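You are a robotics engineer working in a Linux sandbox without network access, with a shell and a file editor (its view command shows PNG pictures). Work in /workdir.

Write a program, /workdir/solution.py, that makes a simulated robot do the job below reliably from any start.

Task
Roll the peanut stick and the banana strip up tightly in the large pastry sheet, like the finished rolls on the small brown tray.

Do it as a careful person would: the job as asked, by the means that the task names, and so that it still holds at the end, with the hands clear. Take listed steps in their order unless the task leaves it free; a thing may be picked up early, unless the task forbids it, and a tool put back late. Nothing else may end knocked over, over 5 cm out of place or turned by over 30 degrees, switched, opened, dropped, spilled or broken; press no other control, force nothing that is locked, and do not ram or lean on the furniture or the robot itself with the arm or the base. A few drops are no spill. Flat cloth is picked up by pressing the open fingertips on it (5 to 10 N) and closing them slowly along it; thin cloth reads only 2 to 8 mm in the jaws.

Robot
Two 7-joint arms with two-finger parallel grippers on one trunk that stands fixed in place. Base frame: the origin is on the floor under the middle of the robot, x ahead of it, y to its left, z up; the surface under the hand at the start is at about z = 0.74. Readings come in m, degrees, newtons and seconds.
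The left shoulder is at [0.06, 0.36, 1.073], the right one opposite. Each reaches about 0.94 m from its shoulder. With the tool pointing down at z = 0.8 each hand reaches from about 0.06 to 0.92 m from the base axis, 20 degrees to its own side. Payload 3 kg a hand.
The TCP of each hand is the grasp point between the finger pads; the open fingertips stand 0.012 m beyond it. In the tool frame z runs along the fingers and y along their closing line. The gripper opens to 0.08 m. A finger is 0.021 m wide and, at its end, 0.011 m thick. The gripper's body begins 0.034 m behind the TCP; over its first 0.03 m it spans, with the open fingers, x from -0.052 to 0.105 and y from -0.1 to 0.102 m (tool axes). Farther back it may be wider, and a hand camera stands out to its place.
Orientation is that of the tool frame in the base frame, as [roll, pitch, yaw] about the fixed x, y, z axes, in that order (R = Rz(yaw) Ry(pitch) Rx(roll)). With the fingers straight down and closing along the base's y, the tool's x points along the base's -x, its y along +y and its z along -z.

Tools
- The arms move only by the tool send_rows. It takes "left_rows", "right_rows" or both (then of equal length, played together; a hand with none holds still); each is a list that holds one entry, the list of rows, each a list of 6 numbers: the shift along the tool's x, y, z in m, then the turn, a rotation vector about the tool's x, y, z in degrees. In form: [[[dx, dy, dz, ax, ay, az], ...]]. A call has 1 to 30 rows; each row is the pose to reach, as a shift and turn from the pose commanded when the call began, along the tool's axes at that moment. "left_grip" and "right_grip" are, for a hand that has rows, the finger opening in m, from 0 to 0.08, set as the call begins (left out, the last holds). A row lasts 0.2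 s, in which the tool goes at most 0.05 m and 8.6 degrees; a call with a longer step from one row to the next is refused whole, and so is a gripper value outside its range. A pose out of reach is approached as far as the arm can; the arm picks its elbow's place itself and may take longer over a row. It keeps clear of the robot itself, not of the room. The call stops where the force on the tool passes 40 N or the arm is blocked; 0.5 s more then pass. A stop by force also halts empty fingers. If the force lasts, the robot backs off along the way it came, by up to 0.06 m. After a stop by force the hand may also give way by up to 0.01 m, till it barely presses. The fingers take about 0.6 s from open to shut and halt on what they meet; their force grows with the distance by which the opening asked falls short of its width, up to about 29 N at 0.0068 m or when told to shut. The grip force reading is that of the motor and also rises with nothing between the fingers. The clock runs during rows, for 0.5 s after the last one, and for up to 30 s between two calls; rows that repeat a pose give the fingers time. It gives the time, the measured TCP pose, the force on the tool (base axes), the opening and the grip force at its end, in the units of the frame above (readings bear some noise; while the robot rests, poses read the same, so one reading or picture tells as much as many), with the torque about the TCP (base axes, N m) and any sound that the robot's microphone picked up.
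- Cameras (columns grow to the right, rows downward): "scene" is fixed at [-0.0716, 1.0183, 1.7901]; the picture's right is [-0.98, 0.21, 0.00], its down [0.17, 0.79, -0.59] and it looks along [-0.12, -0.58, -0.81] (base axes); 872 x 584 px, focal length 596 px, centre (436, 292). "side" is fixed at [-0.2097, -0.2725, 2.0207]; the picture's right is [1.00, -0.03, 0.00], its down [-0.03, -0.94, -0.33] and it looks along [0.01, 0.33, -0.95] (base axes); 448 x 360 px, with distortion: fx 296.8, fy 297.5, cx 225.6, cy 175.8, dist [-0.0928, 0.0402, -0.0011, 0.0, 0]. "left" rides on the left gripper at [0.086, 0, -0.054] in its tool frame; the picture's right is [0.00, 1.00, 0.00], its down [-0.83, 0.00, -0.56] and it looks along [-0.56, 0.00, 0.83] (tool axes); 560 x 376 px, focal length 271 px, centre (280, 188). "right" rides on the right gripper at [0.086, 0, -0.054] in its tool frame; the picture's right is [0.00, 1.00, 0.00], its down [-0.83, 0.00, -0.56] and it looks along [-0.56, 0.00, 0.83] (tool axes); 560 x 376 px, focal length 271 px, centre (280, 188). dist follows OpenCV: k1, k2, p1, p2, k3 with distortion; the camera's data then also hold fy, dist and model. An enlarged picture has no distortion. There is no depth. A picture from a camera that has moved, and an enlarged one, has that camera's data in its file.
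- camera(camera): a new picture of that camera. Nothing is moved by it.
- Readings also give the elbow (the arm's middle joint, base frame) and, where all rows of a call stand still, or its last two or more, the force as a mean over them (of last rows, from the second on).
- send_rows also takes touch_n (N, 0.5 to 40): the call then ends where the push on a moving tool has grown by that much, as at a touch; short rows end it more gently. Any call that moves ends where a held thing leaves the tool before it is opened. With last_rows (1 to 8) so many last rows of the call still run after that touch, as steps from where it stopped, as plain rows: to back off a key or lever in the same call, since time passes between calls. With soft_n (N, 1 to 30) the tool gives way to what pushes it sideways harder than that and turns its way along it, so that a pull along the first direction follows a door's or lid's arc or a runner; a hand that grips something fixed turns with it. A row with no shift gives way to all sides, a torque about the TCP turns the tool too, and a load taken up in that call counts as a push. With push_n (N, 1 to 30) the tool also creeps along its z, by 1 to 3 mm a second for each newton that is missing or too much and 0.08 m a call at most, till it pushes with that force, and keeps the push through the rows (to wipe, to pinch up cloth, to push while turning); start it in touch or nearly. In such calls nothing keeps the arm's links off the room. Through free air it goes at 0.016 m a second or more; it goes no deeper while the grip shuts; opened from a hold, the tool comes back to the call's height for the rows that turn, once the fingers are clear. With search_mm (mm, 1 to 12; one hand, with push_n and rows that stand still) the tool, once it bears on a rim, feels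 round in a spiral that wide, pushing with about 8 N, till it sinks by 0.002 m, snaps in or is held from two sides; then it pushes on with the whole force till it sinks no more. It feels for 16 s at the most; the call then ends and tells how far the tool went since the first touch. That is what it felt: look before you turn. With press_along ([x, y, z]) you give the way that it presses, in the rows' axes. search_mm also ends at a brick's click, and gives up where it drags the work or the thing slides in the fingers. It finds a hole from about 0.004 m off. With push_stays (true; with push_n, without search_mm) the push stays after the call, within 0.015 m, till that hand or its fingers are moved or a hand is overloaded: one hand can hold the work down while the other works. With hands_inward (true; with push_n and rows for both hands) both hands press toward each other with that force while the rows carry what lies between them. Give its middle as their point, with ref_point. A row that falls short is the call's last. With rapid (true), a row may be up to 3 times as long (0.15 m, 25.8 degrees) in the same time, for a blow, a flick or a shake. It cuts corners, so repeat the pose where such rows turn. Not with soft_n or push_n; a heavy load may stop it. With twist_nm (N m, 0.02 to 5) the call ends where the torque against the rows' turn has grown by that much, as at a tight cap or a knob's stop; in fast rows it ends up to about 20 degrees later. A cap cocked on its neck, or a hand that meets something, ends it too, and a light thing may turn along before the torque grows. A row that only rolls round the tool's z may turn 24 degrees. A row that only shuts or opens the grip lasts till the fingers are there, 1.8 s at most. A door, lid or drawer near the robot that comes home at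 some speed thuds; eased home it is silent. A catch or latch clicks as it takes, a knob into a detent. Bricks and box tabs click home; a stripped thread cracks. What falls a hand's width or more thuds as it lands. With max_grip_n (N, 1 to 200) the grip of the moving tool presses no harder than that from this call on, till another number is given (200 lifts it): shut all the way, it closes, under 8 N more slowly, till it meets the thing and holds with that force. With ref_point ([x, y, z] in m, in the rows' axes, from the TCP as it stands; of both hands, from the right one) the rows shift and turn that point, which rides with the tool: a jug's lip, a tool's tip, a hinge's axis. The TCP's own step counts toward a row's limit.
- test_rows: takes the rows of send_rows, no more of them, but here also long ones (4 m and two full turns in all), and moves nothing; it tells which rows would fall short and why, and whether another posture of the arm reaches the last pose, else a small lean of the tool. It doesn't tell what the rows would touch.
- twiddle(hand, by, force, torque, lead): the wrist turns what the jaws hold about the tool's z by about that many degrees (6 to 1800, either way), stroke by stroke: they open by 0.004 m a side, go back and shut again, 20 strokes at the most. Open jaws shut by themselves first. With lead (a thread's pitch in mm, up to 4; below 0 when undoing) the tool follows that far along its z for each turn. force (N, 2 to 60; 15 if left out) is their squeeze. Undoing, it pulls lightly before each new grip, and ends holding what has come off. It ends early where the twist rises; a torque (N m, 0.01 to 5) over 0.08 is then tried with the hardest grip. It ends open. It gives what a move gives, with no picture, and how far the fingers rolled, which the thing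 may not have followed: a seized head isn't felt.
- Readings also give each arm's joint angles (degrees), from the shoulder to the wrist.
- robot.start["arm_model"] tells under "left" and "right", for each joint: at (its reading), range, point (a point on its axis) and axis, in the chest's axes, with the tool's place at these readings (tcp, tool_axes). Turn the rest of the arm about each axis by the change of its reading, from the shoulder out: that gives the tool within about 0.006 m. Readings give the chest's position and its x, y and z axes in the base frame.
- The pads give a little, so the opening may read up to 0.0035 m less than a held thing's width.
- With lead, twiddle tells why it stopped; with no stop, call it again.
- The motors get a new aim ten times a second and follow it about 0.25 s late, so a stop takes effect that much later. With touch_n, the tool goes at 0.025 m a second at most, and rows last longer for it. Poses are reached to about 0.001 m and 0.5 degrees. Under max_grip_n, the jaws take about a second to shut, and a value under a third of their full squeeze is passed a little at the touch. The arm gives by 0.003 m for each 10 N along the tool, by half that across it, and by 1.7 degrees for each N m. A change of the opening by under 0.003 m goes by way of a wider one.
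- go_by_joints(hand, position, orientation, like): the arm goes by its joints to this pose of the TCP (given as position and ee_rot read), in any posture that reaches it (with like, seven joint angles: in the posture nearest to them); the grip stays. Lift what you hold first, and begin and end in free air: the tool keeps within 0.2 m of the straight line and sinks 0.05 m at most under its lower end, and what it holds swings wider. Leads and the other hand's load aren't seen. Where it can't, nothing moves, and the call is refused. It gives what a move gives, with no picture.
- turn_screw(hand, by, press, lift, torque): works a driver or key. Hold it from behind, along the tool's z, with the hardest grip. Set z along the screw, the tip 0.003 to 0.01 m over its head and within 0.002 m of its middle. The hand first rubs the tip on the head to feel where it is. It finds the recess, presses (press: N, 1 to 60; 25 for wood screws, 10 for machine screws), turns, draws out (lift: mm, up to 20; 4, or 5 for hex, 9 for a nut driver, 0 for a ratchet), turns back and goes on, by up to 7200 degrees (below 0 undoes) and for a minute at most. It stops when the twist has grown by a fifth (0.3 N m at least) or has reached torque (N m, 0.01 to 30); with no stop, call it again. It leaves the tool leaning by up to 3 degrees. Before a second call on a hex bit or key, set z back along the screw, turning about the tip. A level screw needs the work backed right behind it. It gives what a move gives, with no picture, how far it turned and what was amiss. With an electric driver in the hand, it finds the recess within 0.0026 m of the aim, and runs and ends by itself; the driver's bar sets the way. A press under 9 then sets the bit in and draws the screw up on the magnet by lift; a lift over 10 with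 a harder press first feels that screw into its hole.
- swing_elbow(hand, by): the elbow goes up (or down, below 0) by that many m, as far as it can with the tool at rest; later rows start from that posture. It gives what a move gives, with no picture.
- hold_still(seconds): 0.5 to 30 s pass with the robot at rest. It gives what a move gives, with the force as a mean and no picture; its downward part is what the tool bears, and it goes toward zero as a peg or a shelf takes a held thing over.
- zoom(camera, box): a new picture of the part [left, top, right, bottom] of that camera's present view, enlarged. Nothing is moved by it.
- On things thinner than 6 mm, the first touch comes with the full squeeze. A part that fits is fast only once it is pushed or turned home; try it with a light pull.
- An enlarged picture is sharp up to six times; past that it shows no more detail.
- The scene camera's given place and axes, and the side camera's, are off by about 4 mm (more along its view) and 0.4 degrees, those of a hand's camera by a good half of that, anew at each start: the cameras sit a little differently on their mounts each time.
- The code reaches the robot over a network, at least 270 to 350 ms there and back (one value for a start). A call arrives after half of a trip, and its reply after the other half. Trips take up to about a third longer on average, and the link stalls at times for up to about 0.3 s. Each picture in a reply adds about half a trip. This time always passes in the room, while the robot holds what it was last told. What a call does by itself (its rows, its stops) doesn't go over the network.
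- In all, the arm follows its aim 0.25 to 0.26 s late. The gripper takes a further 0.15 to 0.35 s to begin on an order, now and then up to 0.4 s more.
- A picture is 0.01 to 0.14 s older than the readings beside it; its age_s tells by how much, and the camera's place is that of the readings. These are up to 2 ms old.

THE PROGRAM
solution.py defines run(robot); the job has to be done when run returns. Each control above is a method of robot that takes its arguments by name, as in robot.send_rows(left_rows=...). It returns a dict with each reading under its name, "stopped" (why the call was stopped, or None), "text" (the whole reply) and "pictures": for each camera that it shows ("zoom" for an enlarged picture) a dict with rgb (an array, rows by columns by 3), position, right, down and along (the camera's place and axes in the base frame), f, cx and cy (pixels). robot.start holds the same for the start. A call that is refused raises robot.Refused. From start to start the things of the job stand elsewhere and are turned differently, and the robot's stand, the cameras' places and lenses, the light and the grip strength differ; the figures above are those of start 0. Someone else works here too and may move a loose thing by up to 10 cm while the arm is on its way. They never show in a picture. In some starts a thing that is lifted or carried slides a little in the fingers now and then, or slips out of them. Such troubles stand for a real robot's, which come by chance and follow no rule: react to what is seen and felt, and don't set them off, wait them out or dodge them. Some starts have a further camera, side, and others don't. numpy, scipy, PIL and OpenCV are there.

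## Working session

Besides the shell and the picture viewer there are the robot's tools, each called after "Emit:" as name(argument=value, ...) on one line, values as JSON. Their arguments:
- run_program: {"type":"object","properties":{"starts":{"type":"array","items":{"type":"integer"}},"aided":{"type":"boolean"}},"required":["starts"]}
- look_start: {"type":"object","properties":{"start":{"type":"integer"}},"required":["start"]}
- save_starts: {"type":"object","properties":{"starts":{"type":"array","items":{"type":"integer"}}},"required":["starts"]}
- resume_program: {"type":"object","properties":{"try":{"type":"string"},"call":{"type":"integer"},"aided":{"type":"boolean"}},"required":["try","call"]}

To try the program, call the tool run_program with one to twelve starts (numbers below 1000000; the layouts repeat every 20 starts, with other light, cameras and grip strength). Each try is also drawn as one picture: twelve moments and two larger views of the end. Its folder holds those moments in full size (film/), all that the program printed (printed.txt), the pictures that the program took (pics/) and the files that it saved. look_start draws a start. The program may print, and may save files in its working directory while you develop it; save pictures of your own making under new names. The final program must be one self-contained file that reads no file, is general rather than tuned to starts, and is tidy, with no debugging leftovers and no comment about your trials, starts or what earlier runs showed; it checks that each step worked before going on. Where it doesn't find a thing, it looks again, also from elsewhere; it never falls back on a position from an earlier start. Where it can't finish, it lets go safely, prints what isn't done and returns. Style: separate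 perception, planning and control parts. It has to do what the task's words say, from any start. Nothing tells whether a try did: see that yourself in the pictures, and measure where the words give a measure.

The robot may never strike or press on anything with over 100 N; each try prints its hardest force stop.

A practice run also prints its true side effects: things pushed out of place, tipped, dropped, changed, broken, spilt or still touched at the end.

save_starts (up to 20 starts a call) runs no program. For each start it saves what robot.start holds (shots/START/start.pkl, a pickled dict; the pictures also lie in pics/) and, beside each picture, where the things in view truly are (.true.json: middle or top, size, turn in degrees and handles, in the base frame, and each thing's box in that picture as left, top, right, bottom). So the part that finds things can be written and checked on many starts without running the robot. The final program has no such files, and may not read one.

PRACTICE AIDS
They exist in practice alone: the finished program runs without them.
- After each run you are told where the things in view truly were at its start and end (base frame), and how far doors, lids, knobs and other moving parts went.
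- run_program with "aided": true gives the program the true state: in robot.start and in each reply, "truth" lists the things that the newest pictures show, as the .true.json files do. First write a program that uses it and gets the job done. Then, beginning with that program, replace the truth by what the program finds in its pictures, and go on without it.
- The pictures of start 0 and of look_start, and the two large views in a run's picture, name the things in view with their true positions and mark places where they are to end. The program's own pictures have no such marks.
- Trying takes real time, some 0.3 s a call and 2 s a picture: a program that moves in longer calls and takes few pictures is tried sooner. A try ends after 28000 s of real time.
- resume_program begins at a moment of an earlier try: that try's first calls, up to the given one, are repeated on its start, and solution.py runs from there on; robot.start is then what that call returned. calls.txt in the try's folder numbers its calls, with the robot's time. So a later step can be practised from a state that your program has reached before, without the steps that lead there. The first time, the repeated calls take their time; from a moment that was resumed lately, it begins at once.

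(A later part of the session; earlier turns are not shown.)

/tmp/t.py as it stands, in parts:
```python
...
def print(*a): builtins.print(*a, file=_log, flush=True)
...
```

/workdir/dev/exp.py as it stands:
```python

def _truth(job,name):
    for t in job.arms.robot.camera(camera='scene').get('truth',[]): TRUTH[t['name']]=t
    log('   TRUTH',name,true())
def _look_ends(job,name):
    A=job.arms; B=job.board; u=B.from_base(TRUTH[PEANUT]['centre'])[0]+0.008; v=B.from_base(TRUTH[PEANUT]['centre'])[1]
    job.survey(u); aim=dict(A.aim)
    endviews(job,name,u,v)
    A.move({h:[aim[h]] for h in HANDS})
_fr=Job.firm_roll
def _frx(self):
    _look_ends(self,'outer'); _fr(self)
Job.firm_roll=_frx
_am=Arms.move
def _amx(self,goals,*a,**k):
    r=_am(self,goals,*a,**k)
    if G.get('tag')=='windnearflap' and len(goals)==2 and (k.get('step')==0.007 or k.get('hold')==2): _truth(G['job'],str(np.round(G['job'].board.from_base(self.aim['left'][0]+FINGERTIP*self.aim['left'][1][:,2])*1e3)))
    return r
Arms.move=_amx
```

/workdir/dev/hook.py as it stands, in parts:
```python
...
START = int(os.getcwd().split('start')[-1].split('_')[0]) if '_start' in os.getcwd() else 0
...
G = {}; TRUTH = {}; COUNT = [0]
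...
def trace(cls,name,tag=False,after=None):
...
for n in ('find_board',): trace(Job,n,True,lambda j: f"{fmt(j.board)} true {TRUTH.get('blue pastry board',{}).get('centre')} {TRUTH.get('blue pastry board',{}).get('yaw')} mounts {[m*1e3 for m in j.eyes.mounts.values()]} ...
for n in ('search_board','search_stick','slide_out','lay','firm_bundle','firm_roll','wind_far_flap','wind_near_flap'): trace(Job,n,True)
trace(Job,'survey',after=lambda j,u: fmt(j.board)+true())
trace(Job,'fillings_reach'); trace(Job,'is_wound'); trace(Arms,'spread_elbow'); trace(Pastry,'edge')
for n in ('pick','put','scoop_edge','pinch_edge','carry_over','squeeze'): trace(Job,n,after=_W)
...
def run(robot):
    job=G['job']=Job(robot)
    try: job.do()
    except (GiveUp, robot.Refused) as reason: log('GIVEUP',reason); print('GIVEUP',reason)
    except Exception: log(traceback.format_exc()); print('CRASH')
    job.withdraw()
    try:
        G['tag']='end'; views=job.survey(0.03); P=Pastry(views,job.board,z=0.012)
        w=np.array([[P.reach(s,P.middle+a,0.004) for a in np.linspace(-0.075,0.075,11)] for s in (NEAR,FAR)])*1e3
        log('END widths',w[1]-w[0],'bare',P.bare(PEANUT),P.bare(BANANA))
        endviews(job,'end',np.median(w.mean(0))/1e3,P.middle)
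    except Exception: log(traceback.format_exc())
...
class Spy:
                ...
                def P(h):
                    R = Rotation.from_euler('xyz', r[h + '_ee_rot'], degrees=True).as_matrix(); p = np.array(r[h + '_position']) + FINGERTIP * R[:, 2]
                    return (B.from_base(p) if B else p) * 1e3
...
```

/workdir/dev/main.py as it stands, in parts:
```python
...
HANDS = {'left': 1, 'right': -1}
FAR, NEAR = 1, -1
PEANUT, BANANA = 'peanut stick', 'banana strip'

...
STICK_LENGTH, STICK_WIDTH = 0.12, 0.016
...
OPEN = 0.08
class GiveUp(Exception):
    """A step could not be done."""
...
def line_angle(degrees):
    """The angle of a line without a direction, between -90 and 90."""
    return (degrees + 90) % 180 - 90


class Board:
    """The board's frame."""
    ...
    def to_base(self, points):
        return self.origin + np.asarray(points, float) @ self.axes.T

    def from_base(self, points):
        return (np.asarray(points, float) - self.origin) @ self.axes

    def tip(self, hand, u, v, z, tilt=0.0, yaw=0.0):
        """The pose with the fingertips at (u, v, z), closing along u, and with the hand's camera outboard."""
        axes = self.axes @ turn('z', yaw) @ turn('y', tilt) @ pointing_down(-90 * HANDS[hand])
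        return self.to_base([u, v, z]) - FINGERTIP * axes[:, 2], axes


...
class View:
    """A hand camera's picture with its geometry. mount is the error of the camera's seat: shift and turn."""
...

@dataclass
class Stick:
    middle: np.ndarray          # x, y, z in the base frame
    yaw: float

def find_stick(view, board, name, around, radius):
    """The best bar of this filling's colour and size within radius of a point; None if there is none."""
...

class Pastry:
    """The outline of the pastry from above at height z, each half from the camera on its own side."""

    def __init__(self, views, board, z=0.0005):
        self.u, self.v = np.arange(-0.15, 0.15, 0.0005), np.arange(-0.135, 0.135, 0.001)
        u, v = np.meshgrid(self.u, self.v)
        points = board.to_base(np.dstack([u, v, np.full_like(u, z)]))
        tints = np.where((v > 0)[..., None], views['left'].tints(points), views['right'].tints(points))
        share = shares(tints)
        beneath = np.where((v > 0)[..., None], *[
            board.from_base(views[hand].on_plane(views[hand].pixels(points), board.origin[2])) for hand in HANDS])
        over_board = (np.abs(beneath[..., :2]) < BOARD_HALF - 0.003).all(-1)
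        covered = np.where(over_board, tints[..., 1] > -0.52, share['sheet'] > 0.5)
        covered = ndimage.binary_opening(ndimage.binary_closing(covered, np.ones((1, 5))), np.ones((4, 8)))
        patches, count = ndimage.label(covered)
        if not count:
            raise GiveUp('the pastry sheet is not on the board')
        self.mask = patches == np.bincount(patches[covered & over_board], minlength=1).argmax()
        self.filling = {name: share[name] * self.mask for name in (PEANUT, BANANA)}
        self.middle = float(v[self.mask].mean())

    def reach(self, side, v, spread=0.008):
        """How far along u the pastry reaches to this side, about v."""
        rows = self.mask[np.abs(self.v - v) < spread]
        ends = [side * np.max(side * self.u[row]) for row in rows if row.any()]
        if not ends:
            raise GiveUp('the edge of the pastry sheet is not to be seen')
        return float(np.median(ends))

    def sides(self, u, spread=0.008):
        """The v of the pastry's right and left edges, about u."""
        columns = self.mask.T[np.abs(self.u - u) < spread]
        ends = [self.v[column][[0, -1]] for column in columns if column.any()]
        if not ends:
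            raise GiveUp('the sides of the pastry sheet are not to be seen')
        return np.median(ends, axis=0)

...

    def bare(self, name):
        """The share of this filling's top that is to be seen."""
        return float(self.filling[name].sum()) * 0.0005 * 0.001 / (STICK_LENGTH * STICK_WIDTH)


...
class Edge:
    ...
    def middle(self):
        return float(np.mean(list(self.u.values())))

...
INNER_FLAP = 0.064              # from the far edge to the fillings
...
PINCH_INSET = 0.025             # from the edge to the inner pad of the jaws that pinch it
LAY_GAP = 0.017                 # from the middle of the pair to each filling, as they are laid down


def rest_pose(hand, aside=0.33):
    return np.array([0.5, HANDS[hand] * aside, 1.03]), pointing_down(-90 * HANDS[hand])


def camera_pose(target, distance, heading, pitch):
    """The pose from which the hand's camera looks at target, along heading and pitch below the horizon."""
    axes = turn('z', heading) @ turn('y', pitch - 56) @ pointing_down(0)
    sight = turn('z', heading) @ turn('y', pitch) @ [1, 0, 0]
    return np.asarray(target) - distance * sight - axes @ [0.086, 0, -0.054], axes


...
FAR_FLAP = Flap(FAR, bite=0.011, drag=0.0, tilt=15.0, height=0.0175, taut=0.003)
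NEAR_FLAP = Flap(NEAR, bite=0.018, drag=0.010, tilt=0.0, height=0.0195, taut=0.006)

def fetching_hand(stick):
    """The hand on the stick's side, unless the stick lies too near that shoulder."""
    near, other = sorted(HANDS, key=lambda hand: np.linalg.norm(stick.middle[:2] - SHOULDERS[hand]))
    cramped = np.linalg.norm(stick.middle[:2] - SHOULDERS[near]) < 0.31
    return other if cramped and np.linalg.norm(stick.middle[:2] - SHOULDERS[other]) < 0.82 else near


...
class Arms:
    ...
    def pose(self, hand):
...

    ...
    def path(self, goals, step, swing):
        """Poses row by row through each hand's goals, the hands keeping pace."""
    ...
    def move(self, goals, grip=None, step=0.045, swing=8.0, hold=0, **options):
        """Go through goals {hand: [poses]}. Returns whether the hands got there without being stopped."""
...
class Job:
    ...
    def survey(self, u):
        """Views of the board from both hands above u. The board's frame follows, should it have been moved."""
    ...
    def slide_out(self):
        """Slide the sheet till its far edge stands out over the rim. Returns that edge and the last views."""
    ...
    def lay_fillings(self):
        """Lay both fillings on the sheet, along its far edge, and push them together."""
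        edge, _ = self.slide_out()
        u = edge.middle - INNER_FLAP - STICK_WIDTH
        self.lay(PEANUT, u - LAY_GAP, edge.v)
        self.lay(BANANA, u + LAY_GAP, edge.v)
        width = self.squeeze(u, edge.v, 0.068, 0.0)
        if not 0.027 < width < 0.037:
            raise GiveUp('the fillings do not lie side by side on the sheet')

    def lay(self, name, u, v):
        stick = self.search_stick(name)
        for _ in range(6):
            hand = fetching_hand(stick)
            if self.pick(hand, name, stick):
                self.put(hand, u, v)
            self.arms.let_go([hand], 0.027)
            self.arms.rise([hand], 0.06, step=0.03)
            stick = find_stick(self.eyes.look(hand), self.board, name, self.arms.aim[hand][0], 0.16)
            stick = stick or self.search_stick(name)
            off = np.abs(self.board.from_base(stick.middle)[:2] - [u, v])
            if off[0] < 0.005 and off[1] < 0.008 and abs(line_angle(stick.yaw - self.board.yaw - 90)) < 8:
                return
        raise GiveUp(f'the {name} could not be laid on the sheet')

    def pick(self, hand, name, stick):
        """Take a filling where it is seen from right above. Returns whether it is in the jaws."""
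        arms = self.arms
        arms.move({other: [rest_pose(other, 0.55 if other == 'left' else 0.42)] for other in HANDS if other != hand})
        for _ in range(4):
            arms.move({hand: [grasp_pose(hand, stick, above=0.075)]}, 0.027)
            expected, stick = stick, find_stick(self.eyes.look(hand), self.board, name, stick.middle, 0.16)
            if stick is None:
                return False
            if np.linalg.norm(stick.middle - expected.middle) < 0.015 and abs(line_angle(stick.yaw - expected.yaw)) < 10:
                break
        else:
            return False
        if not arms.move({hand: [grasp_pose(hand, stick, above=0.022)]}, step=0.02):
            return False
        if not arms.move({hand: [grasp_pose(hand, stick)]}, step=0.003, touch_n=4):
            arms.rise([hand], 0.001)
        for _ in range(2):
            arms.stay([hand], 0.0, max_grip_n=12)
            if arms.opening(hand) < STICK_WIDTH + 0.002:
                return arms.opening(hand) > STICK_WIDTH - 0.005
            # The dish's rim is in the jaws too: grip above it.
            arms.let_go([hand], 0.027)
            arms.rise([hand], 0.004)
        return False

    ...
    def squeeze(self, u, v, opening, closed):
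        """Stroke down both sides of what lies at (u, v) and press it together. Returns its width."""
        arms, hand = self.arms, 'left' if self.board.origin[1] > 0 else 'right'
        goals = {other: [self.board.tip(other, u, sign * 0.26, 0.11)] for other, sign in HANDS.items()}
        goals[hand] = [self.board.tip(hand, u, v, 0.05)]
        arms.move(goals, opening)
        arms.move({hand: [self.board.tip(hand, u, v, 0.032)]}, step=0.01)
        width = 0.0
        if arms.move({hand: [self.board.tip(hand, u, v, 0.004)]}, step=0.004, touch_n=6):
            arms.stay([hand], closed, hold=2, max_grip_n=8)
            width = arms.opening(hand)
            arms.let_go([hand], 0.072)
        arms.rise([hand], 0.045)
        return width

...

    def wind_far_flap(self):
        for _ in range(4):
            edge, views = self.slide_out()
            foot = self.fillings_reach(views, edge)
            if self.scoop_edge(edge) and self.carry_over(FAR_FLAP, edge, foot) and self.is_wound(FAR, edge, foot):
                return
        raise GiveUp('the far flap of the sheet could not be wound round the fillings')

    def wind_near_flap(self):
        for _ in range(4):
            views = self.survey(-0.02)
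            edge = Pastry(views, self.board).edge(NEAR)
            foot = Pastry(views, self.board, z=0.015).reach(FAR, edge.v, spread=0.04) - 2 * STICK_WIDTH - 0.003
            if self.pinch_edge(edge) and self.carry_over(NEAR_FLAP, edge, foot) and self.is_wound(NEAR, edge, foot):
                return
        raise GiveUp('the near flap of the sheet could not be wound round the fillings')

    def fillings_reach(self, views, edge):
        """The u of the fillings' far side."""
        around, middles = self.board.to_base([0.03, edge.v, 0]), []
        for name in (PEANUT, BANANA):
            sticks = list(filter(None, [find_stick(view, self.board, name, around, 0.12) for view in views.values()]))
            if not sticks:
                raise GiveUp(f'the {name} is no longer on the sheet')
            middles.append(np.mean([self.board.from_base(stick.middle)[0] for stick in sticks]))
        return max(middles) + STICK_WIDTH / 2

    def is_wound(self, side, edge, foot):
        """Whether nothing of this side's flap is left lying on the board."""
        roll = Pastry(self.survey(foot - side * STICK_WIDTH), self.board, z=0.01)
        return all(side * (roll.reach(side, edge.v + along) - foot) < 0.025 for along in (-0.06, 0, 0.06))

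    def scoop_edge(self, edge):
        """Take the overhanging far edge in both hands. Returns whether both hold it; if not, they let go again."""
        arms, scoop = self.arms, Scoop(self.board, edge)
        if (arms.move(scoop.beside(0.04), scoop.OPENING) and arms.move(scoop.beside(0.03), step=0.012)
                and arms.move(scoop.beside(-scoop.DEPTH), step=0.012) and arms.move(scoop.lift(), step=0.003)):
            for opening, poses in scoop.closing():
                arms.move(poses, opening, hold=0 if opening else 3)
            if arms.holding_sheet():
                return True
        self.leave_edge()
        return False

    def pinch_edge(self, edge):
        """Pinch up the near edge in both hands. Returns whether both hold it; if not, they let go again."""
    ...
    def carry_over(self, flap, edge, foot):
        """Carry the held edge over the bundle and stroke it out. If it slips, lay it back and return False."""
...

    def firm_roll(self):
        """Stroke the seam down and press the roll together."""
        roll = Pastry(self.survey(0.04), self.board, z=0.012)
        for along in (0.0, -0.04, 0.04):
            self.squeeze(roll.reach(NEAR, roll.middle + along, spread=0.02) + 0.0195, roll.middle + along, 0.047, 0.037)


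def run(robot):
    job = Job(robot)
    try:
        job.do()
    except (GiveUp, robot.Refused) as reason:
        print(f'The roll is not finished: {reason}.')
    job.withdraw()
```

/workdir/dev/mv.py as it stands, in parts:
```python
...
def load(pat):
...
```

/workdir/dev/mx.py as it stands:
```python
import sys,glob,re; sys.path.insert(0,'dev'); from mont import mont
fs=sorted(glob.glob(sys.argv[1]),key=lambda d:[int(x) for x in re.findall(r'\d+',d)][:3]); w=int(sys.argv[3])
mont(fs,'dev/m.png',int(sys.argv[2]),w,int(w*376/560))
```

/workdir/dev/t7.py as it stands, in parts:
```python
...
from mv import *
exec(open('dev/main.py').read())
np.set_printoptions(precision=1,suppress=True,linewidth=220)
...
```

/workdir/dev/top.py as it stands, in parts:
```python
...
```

```bash
cd /workdir; cp dev/main.py dev/old/main4.py; python3 - <<'E'
s=open('dev/main.py').read()
def rep(a,b,n=1):
    global s
    assert s.count(a)==n,(a,s.count(a))
    s=s.replace(a,b)
def between(a,b,new):
    global s
    i=s.index(a); j=s.index(b,i); s=s[:i]+new+s[j:]
rep("PEANUT, BANANA = 'peanut stick', 'banana strip'","FILLINGS = PEANUT, BANANA = 'peanut stick', 'banana strip'")
rep("for name in (PEANUT, BANANA)}","for name in FILLINGS}")
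rep('''class Pastry:''','''def find_on_board(views, board, name):
    """A filling that lies on the board, as the mean of the views that show it; None if none does."""
    sticks = [find_stick(view, board, name, board.origin, 0.15) for view in views.values()]
    sticks = [stick for stick in sticks if stick is not None and stick.middle[2] > board.origin[2]]
    if not sticks:
        return None
    yaw = sticks[0].yaw + np.mean([line_angle(stick.yaw - sticks[0].yaw) for stick in sticks])
    return Stick(np.mean([stick.middle for stick in sticks], axis=0), yaw)


class Pastry:''')
rep('''    def sides(self, u''','''    def width(self, v):
        return self.reach(FAR, v) - self.reach(NEAR, v)

    def sides(self, u''')
between('''    def bare(self''','''

@dataclass
class Edge''','''    def bare(self):
        """The share of its top that is to be seen, of the filling that shows more."""
        area = max(self.filling[name].sum() for name in FILLINGS) * (self.u[1] - self.u[0]) * (self.v[1] - self.v[0])
        return float(area / (STICK_LENGTH * STICK_WIDTH))
''')
rep('''def fetching_hand(''','''def lies_at(board, stick, u, v, slack):
    """Whether a filling lies along v at this place."""
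    if stick is None:
        return False
    off_u, off_v, _ = np.abs(board.from_base(stick.middle) - [u, v, 0])
    return off_u < slack and off_v < slack + 0.003 and abs(line_angle(stick.yaw - board.yaw - 90)) < 8


def fetching_hand(''')
rep("LAY_GAP = 0.017                 # from the middle of the pair to each filling, as they are laid down","""LAY_GAP = 0.017                 # from the middle of the pair to each filling, as they are laid down
SEAM_STROKES = (0.0, -0.036, 0.036, -0.072, 0.072)      # along the roll, from its middle
ROLL_WIDTH = 0.048              # the most that counts as tight""")
between('''        edge, _ = self.slide_out()
        u = edge.middle''','''    def lay(self''','''        for _ in range(4):
            edge, views = self.slide_out()
            u = edge.middle - INNER_FLAP - STICK_WIDTH
            astray = {name: place for name, place in zip(FILLINGS, (u - LAY_GAP, u + LAY_GAP))
                      if not lies_at(self.board, find_on_board(views, self.board, name), place, edge.v, slack=0.011)}
            for name, place in astray.items():
                self.lay(name, place, edge.v)
            if not astray and abs(self.squeeze(u, edge.v, 0.068, 0.0) - 2 * STICK_WIDTH) < 0.005:
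                return
        raise GiveUp('the fillings do not lie side by side on the sheet')

''')
rep('''            off = np.abs(self.board.from_base(stick.middle)[:2] - [u, v])
            if off[0] < 0.005 and off[1] < 0.008 and abs(line_angle(stick.yaw - self.board.yaw - 90)) < 8:
''','''            if lies_at(self.board, stick, u, v, slack=0.005):
''')
rep('''        goals = {other: [self.board.tip(other, u, sign * 0.26, 0.11)] for other, sign in HANDS.items()}
        goals[hand] = [self.board.tip(hand, u, v, 0.05)]
        arms.move(goals, opening)
''','''        arms.move({other: [self.board.tip(hand, u, v, 0.05) if other == hand else rest_pose(other)] for other in HANDS},
                  opening)
''')
between('''    def wind_far_flap(self):''','''    def scoop_edge(''','''    def wind_far_flap(self):
        for _ in range(4):
            edge, views = self.slide_out()
            sticks = [find_on_board(views, self.board, name) for name in FILLINGS]
            if any(stick is None for stick in sticks):
                raise GiveUp('a filling is no longer on the sheet')
            foot = max(self.board.from_base(stick.middle)[0] for stick in sticks) + STICK_WIDTH / 2
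            if self.scoop_edge(edge) and self.carry_over(FAR_FLAP, edge, foot) and self.is_wound(FAR, edge, foot):
                return
        raise GiveUp('the far flap of the sheet could not be wound round the fillings')

    def wind_near_flap(self):
        for _ in range(4):
            views = self.survey(-0.02)
            edge = Pastry(views, self.board).edge(NEAR)
            foot = Pastry(views, self.board, z=0.015).reach(FAR, edge.v, spread=0.04) - 2 * STICK_WIDTH - 0.003
            if self.pinch_edge(edge) and self.carry_over(NEAR_FLAP, edge, foot) and self.is_wound(NEAR, edge, foot):
                return
        raise GiveUp('the near flap of the sheet could not be wound round the fillings')

    def is_wound(self, side, edge, foot):
        """True if this side's flap is off the board and hides the fillings, False if it lies flat for another try."""
        pastry = Pastry(self.survey(foot - side * STICK_WIDTH), self.board, z=0.01)
        lengths = [side * (pastry.reach(side, edge.v + along) - foot) for along in (-0.06, 0, 0.06)]
        if max(lengths) < 0.025 and pastry.bare() < 0.3:
            return True
        if min(lengths) > 0.045:
            return False
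        raise GiveUp('a flap of the sheet lies crumpled against the fillings')

''')
between('''    def firm_roll(self):''','''def run(robot)''','''    def firm_roll(self):
        """Stroke the seam down all along the roll, and again where the roll is still too wide."""
        roll, loose = Pastry(self.survey(0.03), self.board, z=0.012), SEAM_STROKES
        for _ in range(3):
            for v in np.add(loose, roll.middle):
                self.squeeze(roll.reach(NEAR, v, spread=0.012) + 0.0195, v, 0.047, 0.037)
            roll = Pastry(self.survey(0.03), self.board, z=0.012)
            if roll.bare() > 0.1:
                raise GiveUp('a filling shows from under the sheet')
            loose = [along for along in SEAM_STROKES if roll.width(roll.middle + along) > ROLL_WIDTH]
            if not loose:
                return
        raise GiveUp('the roll is not tight all along')


''')
open('dev/main.py','w').write(s)
h=open('dev/hook.py').read()
h=h.replace("trace(Job,'fillings_reach'); ","trace(Pastry,'bare'); trace(Pastry,'width'); ").replace("P.bare(PEANUT),P.bare(BANANA)","P.bare()").replace("'search_stick','slide_out'","'search_stick','lay_fillings','slide_out'")
open('dev/hook.py','w').write(h)
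open('dev/exp.py','w').write('''
def sideview(job,name,side,u,v):
    A=job.arms; B=job.board; h='left' if B.origin[1]>0 else 'right'; k=HANDS[h]
    job.survey(u); aim=dict(A.aim)
    T=B.to_base([u,v,0.01])
    A.move({o:[rest_pose(o)] for o in HANDS if o!=h})
    A.move({h:[camera_pose(T,0.2,B.yaw-90*k-side*k*50,32)]},OPEN)
    p,R=A.pose(h); d=(T-(p+R@[0.086,0,-0.054]))@np.array([R[:,1],R@[-0.8265,0,-0.5629],R@[-0.5629,0,0.8265]]).T
    c=np.array([280,188])+271.3*d[:2]/d[2]; w=271.3*0.1/d[2]
    rgb=A.robot.zoom(camera=h,box=[int(max(0,c[0]-w)),int(max(0,c[1]-w*0.67)),int(min(559,c[0]+w)),int(min(375,c[1]+w*0.67))])['pictures']['zoom']['rgb']
    COUNT[0]+=1; cv2.imwrite(f'x{COUNT[0]:02d}_{name}{h[0]}.png',rgb[::-1,::-1,::-1])
    A.move({h:[aim[h]]}); A.move({o:[aim[o]] for o in HANDS})
_fr=Job.firm_roll
def _frx(self):
    c=self.board.from_base(TRUTH[PEANUT]['centre']); sideview(self,'before',FAR,c[0]+0.008,c[1])
    _fr(self)
    c=self.board.from_base(TRUTH[PEANUT]['centre']); sideview(self,'after',FAR,c[0]+0.008,c[1])
Job.firm_roll=_frx
_sq=Job.squeeze
def _sqx(self,u,v,o,c):
    if START//20%2 and G.get('tag')=='firmroll' and abs(v-self.board.from_base(TRUTH[PEANUT]['centre'])[1])>0.06: c=0.03
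    return _sq(self,u,v,o,c)
Job.squeeze=_sqx
''')
E
cat dev/main.py dev/hook.py dev/exp.py > solution.py; python3 -c "import solution"; python3 - <<'E'
import sys,glob,pickle,time; sys.path.insert(0,'/workdir/dev')
from main import *
np.set_printoptions(precision=1,suppress=True)
for d in sorted(glob.glob('/workdir/runs/041_*')):
  for k in (-2,-1):
    ds={h:pickle.load(open(sorted(glob.glob(f'{d}/v*_slideout_{h}.pkl'))[k],'rb')) for h in HANDS}
    B=Board(*ds['left']['board']); V={h:View(x['pic'],x['mount'],x['wood']) for h,x in ds.items()}
    t=time.time(); r=[find_on_board(V,B,n) for n in FILLINGS]
    print(d[-3:],k,[None if s is None else ((s.middle-ds['right']['truth'][n]['centre'])*1e3,round(line_angle(s.yaw-ds['right']['truth'][n]['yaw']),1)) for s,n in zip(r,FILLINGS)],round(time.time()-t,2))
E
```

```text
712 -2 [None, None] 4.83
712 -1 [(array([-0.2, -2.3,  0. ]), np.float64(0.9)), (array([-0.5, -1.1,  0. ]), np.float64(0.1))] 5.51
721 -2 [None, None] 4.89
721 -1 [(array([ 0.7, -0.3,  0. ]), np.float64(0.7)), (array([-0.2, -0.5,  0. ]), np.float64(0.0))] 4.79
726 -2 [None, None] 4.62
726 -1 [(array([-0.8,  0.6,  0. ]), np.float64(0.7)), (array([-0.7,  0.4,  0. ]), np.float64(-0.3))] 4.77
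729 -2 [None, None] 4.96
729 -1 [(array([-1.1, -1.1,  0. ]), np.float64(0.4)), (array([-2. , -1.3,  0. ]), np.float64(-0.1))] 6.17
730 -2 [None, None] 6.84
730 -1 [(array([ 1.1, -0.5,  0. ]), np.float64(1.2)), (array([ 0.4, -0.2,  0. ]), np.float64(0.6))] 6.5
733 -2 [None, None] 6.42
733 -1 [(array([ 1.5, -0.7,  0. ]), np.float64(0.8)), (array([0.6, 0.6, 0. ]), np.float64(-0.1))] 6.11
```

Emit:
run_program(starts=[740,742,743,744,765,767,768,771], aided=true)

```text
start 740: the program ran to its end; ended at 354 s after 181 calls; force stops 0; side effects: none; picture: runs/042_start740/film.png
truly, at the start (base frame, m): large pastry sheet middle [0.429, 0.0, 0.756]; peanut stick middle [0.43, 0.288, 0.752], turned -89.0 degrees; banana strip middle [0.353, 0.304, 0.748], turned -64.0 degrees; blue pastry board middle [0.444, 0.011, 0.748], turned -93.0 degrees; filling dish middle [0.458, 0.289, 0.745], turned -89.0 degrees; finished pastry roll middle [0.704, 0.088, 0.754], turned -73.0 degrees; small brown tray middle [0.734, 0.096, 0.751], turned -76.0 degrees; finished pastry roll middle [0.76, 0.102, 0.754], turned -80.0 degrees
truly, at the end (base frame, m): large pastry sheet middle [0.467, -0.001, 0.768]; peanut stick middle [0.46, -0.004, 0.765], turned -92.0 degrees; banana strip middle [0.476, 0.001, 0.765], turned -92.0 degrees; filling dish middle [0.458, 0.289, 0.745], turned -89.0 degrees; blue pastry board middle [0.444, 0.011, 0.748], turned -93.0 degrees; finished pastry roll middle [0.704, 0.088, 0.754], turned -73.0 degrees; small brown tray middle [0.734, 0.096, 0.751], turned -76.0 degrees; finished pastry roll middle [0.76, 0.102, 0.754], turned -80.0 degrees

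start 742: the program ran to its end; ended at 352 s after 181 calls; force stops 0; side effects: none; picture: runs/042_start742/film.png
truly, at the start (base frame, m): large pastry sheet middle [0.429, -0.1, 0.756]; peanut stick middle [0.345, 0.157, 0.748], turned -78.0 degrees; banana strip middle [0.49, 0.205, 0.752], turned 173.0 degrees; blue pastry board middle [0.467, -0.097, 0.748], turned -83.0 degrees; filling dish middle [0.485, 0.16, 0.745], turned -90.0 degrees; finished pastry roll middle [0.716, -0.013, 0.754], turned -100.0 degrees; small brown tray middle [0.746, -0.02, 0.751], turned -103.0 degrees; finished pastry roll middle [0.773, -0.026, 0.754], turned -107.0 degrees
truly, at the end (base frame, m): large pastry sheet middle [0.498, -0.096, 0.768]; peanut stick middle [0.49, -0.099, 0.765], turned -78.0 degrees; banana strip middle [0.505, -0.092, 0.765], turned 102.0 degrees; filling dish middle [0.485, 0.16, 0.745], turned -90.0 degrees; blue pastry board middle [0.468, -0.097, 0.748], turned -83.0 degrees; finished pastry roll middle [0.716, -0.013, 0.754], turned -100.0 degrees; small brown tray middle [0.746, -0.02, 0.751], turned -103.0 degrees; finished pastry roll middle [0.773, -0.026, 0.754], turned -107.0 degrees

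start 743: the program ran to its end; ended at 350 s after 174 calls; force stops 0; side effects: none; picture: runs/042_start743/film.png
truly, at the start (base frame, m): large pastry sheet middle [0.479, -0.05, 0.756]; peanut stick middle [0.496, 0.233, 0.752], turned -83.0 degrees; banana strip middle [0.423, 0.189, 0.748], turned 125.0 degrees; blue pastry board middle [0.475, -0.047, 0.748], turned -89.0 degrees; finished pastry roll middle [0.755, 0.013, 0.754], turned -77.0 degrees; filling dish middle [0.523, 0.236, 0.745], turned -83.0 degrees; small brown tray middle [0.785, 0.018, 0.751], turned -80.0 degrees; finished pastry roll middle [0.813, 0.023, 0.754], turned -84.0 degrees
truly, at the end (base frame, m): large pastry sheet middle [0.506, -0.051, 0.767]; peanut stick middle [0.495, -0.049, 0.765], turned -90.0 degrees; banana strip middle [0.511, -0.05, 0.765], turned 90.0 degrees; filling dish middle [0.523, 0.236, 0.745], turned -83.0 degrees; blue pastry board middle [0.475, -0.047, 0.748], turned -89.0 degrees; finished pastry roll middle [0.755, 0.013, 0.754], turned -77.0 degrees; small brown tray middle [0.785, 0.018, 0.751], turned -80.0 degrees; finished pastry roll middle [0.813, 0.023, 0.754], turned -84.0 degrees

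start 744: the program ran to its end; ended at 360 s after 185 calls; force stops 0; side effects: none; picture: runs/042_start744/film.png
truly, at the start (base frame, m): large pastry sheet middle [0.429, 0.0, 0.756]; peanut stick middle [0.372, 0.329, 0.748], turned 77.0 degrees; banana strip middle [0.479, 0.203, 0.752], turned -179.0 degrees; finished pastry roll middle [0.71, -0.018, 0.754], turned -61.0 degrees; finished pastry roll middle [0.762, 0.008, 0.754], turned -68.0 degrees; small brown tray middle [0.738, -0.004, 0.751], turned -64.0 degrees; filling dish middle [0.485, 0.26, 0.745], turned -90.0 degrees; blue pastry board middle [0.441, 0.009, 0.748], turned -86.0 degrees
truly, at the end (base frame, m): large pastry sheet middle [0.475, 0.0, 0.768]; peanut stick middle [0.465, -0.006, 0.765], turned 97.0 degrees; banana strip middle [0.481, 0.003, 0.765], turned -83.0 degrees; filling dish middle [0.485, 0.26, 0.745], turned -90.0 degrees; blue pastry board middle [0.441, 0.009, 0.748], turned -86.0 degrees; finished pastry roll middle [0.71, -0.018, 0.754], turned -61.0 degrees; small brown tray middle [0.738, -0.004, 0.751], turned -64.0 degrees; finished pastry roll middle [0.762, 0.008, 0.754], turned -68.0 degrees

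start 765: the program ran to its end; ended at 346 s after 181 calls; force stops 0; side effects: none; picture: runs/042_start765/film.png
truly, at the start (base frame, m): large pastry sheet middle [0.429, 0.0, 0.756]; peanut stick middle [0.452, 0.281, 0.752], turned -82.0 degrees; banana strip middle [0.507, 0.29, 0.752], turned -82.0 degrees; filling dish middle [0.48, 0.286, 0.745], turned -82.0 degrees; blue pastry board middle [0.461, 0.011, 0.748], turned -86.0 degrees; finished pastry roll middle [0.716, -0.002, 0.754], turned -68.0 degrees; small brown tray middle [0.745, 0.008, 0.751], turned -71.0 degrees; finished pastry roll middle [0.771, 0.017, 0.754], turned -75.0 degrees
truly, at the end (base frame, m): large pastry sheet middle [0.495, 0.002, 0.767]; peanut stick middle [0.483, -0.001, 0.765], turned -87.0 degrees; banana strip middle [0.499, 0.003, 0.765], turned -87.0 degrees; filling dish middle [0.48, 0.286, 0.745], turned -82.0 degrees; blue pastry board middle [0.461, 0.011, 0.748], turned -86.0 degrees; finished pastry roll middle [0.716, -0.002, 0.754], turned -68.0 degrees; small brown tray middle [0.745, 0.008, 0.751], turned -71.0 degrees; finished pastry roll middle [0.771, 0.017, 0.754], turned -75.0 degrees

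start 767: the program ran to its end; ended at 359 s after 181 calls; force stops 0; side effects: none; picture: runs/042_start767/film.png
truly, at the start (base frame, m): large pastry sheet middle [0.479, -0.05, 0.756]; peanut stick middle [0.622, 0.189, 0.748], turned -94.0 degrees; banana strip middle [0.483, 0.232, 0.752], turned 100.0 degrees; filling dish middle [0.51, 0.225, 0.745], turned -79.0 degrees; blue pastry board middle [0.509, -0.037, 0.748], turned -87.0 degrees; finished pastry roll middle [0.747, 0.015, 0.754], turned -80.0 degrees; small brown tray middle [0.777, 0.018, 0.751], turned -83.0 degrees; finished pastry roll middle [0.804, 0.022, 0.754], turned -87.0 degrees
truly, at the end (base frame, m): large pastry sheet middle [0.535, -0.049, 0.767]; peanut stick middle [0.526, -0.05, 0.765], turned -88.0 degrees; banana strip middle [0.542, -0.047, 0.765], turned 92.0 degrees; filling dish middle [0.51, 0.225, 0.745], turned -79.0 degrees; blue pastry board middle [0.509, -0.037, 0.748], turned -87.0 degrees; finished pastry roll middle [0.747, 0.015, 0.754], turned -80.0 degrees; small brown tray middle [0.777, 0.018, 0.751], turned -83.0 degrees; finished pastry roll middle [0.804, 0.022, 0.754], turned -87.0 degrees

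start 768: the program ran to its end; ended at 350 s after 181 calls; force stops 0; side effects: none; picture: runs/042_start768/film.png
truly, at the start (base frame, m): large pastry sheet middle [0.479, -0.05, 0.756]; peanut stick middle [0.513, 0.202, 0.752], turned -89.0 degrees; banana strip middle [0.421, 0.197, 0.748], turned -103.0 degrees; blue pastry board middle [0.49, -0.032, 0.748], turned -90.0 degrees; filling dish middle [0.536, 0.212, 0.745], turned -89.0 degrees; finished pastry roll middle [0.757, 0.069, 0.754], turned -54.0 degrees; small brown tray middle [0.782, 0.086, 0.751], turned -57.0 degrees
truly, at the end (base frame, m): large pastry sheet middle [0.519, -0.053, 0.767]; peanut stick middle [0.509, -0.051, 0.765], turned -91.0 degrees; banana strip middle [0.525, -0.052, 0.765], turned -91.0 degrees; filling dish middle [0.536, 0.212, 0.745], turned -89.0 degrees; blue pastry board middle [0.49, -0.032, 0.748], turned -90.0 degrees; finished pastry roll middle [0.757, 0.069, 0.754], turned -54.0 degrees; small brown tray middle [0.782, 0.086, 0.751], turned -57.0 degrees; finished pastry roll middle [0.805, 0.101, 0.754], turned -61.0 degrees

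start 771: the program ran to its end; ended at 363 s after 179 calls; force stops 0; side effects: none; picture: runs/042_start771/film.png
truly, at the start (base frame, m): large pastry sheet middle [0.329, 0.0, 0.756]; peanut stick middle [0.268, 0.223, 0.748], turned -97.0 degrees; banana strip middle [0.525, 0.34, 0.748], turned -92.0 degrees; finished pastry roll middle [0.6, 0.015, 0.754], turned -99.0 degrees; finished pastry roll middle [0.657, 0.003, 0.754], turned -106.0 degrees; small brown tray middle [0.63, 0.009, 0.751], turned -102.0 degrees; blue pastry board middle [0.363, 0.007, 0.748], turned -90.0 degrees; filling dish middle [0.385, 0.26, 0.745], turned -90.0 degrees
truly, at the end (base frame, m): large pastry sheet middle [0.391, 0.002, 0.767]; peanut stick middle [0.381, 0.007, 0.765], turned -90.0 degrees; banana strip middle [0.397, 0.0, 0.765], turned -90.0 degrees; filling dish middle [0.385, 0.26, 0.745], turned -90.0 degrees; blue pastry board middle [0.363, 0.007, 0.748], turned -90.0 degrees; finished pastry roll middle [0.6, 0.015, 0.754], turned -99.0 degrees; small brown tray middle [0.63, 0.009, 0.751], turned -102.0 degrees; finished pastry roll middle [0.657, 0.003, 0.754], turned -106.0 degrees
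```

```bash
cd /workdir; for d in runs/042_*; do echo == $d; grep -E "END|GIVE|FAILED.*(40 N|blocked|None|left the)|False|squeeze" $d/log.txt | cut -c1-120 | sed 's/ w .*gap/ gap/'; done; python3 dev/top.py 'runs/042_*' windnearflap:0,firmroll:0,end 6 310; cp dev/m.png dev/m2.png; python3 dev/mx.py 'runs/042_*/x*.png' 4 440
```

```text
== runs/042_start740
[166] squeeze 39.5 -10.5 68.0 0.0 -> 30.8 gap 0.466
[223] squeeze 36.0 -8.0 44.0 36.0 -> 36.3 gap 0.468
[279] squeeze 25.5 -10.8 47.0 37.0 -> 37.5 gap 0.462
[292] squeeze 25.0 -46.8 47.0 37.0 -> 37.7 gap 0.433
[303] squeeze 25.5 25.2 47.0 37.0 -> 39.5 gap 0.492
[316] squeeze 25.0 -82.8 47.0 30.0 -> 29.9 gap 0.405
[328] squeeze 26.5 61.2 47.0 30.0 -> 29.7 gap 0.523
[349] END widths [31.5 36.3 39.  38.  39.  38.5 38.5 38.  38.  35.3 32. ] bare 0.021134821573893268
== runs/042_start742
[165] squeeze 39.6 -5.0 68.0 0.0 -> 30.8 gap 0.552
[222] squeeze 38.0 -5.0 44.0 36.0 -> 35.0 gap 0.549
[277] squeeze 26.5 -3.4 47.0 37.0 -> 36.5 gap 0.549
[288] squeeze 27.5 -39.4 47.0 37.0 -> 36.8 gap 0.576
[300] squeeze 26.5 32.6 47.0 37.0 -> 38.2 gap 0.52
[312] squeeze 29.5 -75.4 47.0 30.0 -> 30.1 gap 0.603
[324] squeeze 26.5 68.6 47.0 30.0 -> 29.9 gap 0.493
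[347] END widths [38.  37.3 40.  40.  41.  41.  39.5 39.  38.5 37.3 31.5] bare 0.003692724804083513
== runs/042_start743
[154] squeeze 40.0 -3.0 68.0 0.0 -> 31.0 gap 0.514
[214] squeeze 37.5 -4.0 44.0 36.0 -> 35.9 gap 0.504
[274] squeeze 29.5 -3.4 47.0 37.0 -> 37.4 gap 0.503
[286] squeeze 30.0 -39.4 47.0 37.0 -> 37.5 gap 0.537
[299] squeeze 29.0 32.6 47.0 37.0 -> 36.7 gap 0.477
[311] squeeze 30.0 -75.4 47.0 30.0 -> 30.2 gap 0.566
[323] squeeze 29.5 68.6 47.0 30.0 -> 33.7 gap 0.449
[344] END widths [29.8 38.8 40.5 41.3 40.5 40.  40.  40.  38.5 38.  37.3] bare 0.0014209614445765838
== runs/042_start744
[176] squeeze 39.0 -11.5 68.0 0.0 -> 30.9 gap 0.478
[231] squeeze 38.5 -10.0 44.0 36.0 -> 36.2 gap 0.472
[287] squeeze 30.5 -10.1 47.0 37.0 -> 32.3 gap 0.472
[299] squeeze 30.5 -46.1 47.0 37.0 -> 39.4 gap 0.443
[311] squeeze 30.5 25.9 47.0 37.0 -> 36.5 gap 0.504
[322] squeeze 31.0 -82.1 47.0 30.0 -> 29.9 gap 0.412
[335] squeeze 30.5 61.9 47.0 30.0 -> 29.9 gap 0.532
[355] END widths [30.5 33.8 37.  37.5 37.5 38.  38.  37.3 37.  34.3 31. ] bare 0.0035785630345344607
== runs/042_start765
[161] squeeze 39.6 -13.0 68.0 0.0 -> 30.9 gap 0.47
[217] squeeze 38.5 -11.5 44.0 36.0 -> 35.9 gap 0.475
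[272] squeeze 29.5 -11.5 47.0 37.0 -> 36.7 gap 0.474
[284] squeeze 29.5 -47.5 47.0 37.0 -> 37.2 gap 0.44
[295] squeeze 30.0 24.5 47.0 37.0 -> 37.5 gap 0.499
[307] squeeze 29.0 -83.5 47.0 37.0 -> 34.6 gap 0.41
[320] squeeze 30.5 60.5 47.0 37.0 -> 37.4 gap 0.53
[341] END widths [35.5 37.  37.8 39.5 40.3 40.5 40.5 40.  39.8 39.5 38.5] bare 0.06799201965332043
== runs/042_start767
[167] squeeze 39.5 -14.5 68.0 0.0 -> 30.9 gap 0.506
[226] squeeze 36.0 -14.5 44.0 36.0 -> 36.2 gap 0.501
[285] squeeze 24.5 -13.8 47.0 37.0 -> 37.5 gap 0.504
[297] squeeze 24.0 -49.8 47.0 37.0 -> 37.3 gap 0.529
[310] squeeze 26.5 22.2 47.0 37.0 -> 36.9 gap 0.47
[322] squeeze 24.5 -85.8 47.0 37.0 -> 37.4 gap 0.557
[334] squeeze 26.5 58.2 47.0 37.0 -> 34.6 gap 0.441
[354] END widths [40.  37.  36.  37.  37.5 38.5 37.8 37.  37.5 36.  35. ] bare 0.008764552076657627
== runs/042_start768
[164] squeeze 39.8 -20.5 68.0 0.0 -> 30.7 gap 0.51
[220] squeeze 38.5 -19.5 44.0 36.0 -> 39.0 gap 0.508
[276] squeeze 26.5 -20.3 47.0 37.0 -> 37.0 gap 0.507
[288] squeeze 27.0 -56.3 47.0 37.0 -> 37.2 gap 0.534
[300] squeeze 27.0 15.7 47.0 37.0 -> 36.2 gap 0.477
[310] squeeze 26.5 -92.3 47.0 37.0 -> 37.6 gap 0.561
[322] squeeze 27.5 51.7 47.0 37.0 -> 36.4 gap 0.446
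[345] END widths [39.5 39.5 39.5 40.5 40.  40.  41.  40.  38.5 39.5 40.5] bare 0.004474196334679929
== runs/042_start771
[170] squeeze 40.3 -8.5 68.0 0.0 -> 30.9 gap 0.488
[230] squeeze 38.0 -8.0 44.0 36.0 -> 34.8 gap 0.488
[288] squeeze 26.5 -5.4 47.0 37.0 -> 36.0 gap 0.491
[299] squeeze 26.5 -41.4 47.0 37.0 -> 37.1 gap 0.46
[312] squeeze 27.0 30.6 47.0 37.0 -> 39.6 gap 0.52
[324] squeeze 27.0 -77.4 47.0 37.0 -> 36.5 gap 0.429
[335] squeeze 28.0 66.6 47.0 37.0 -> 37.5 gap 0.55
[358] END widths [40.  39.  39.5 40.  39.5 39.5 40.8 40.5 40.  39.8 38. ] bare 0.000583399273455144
```

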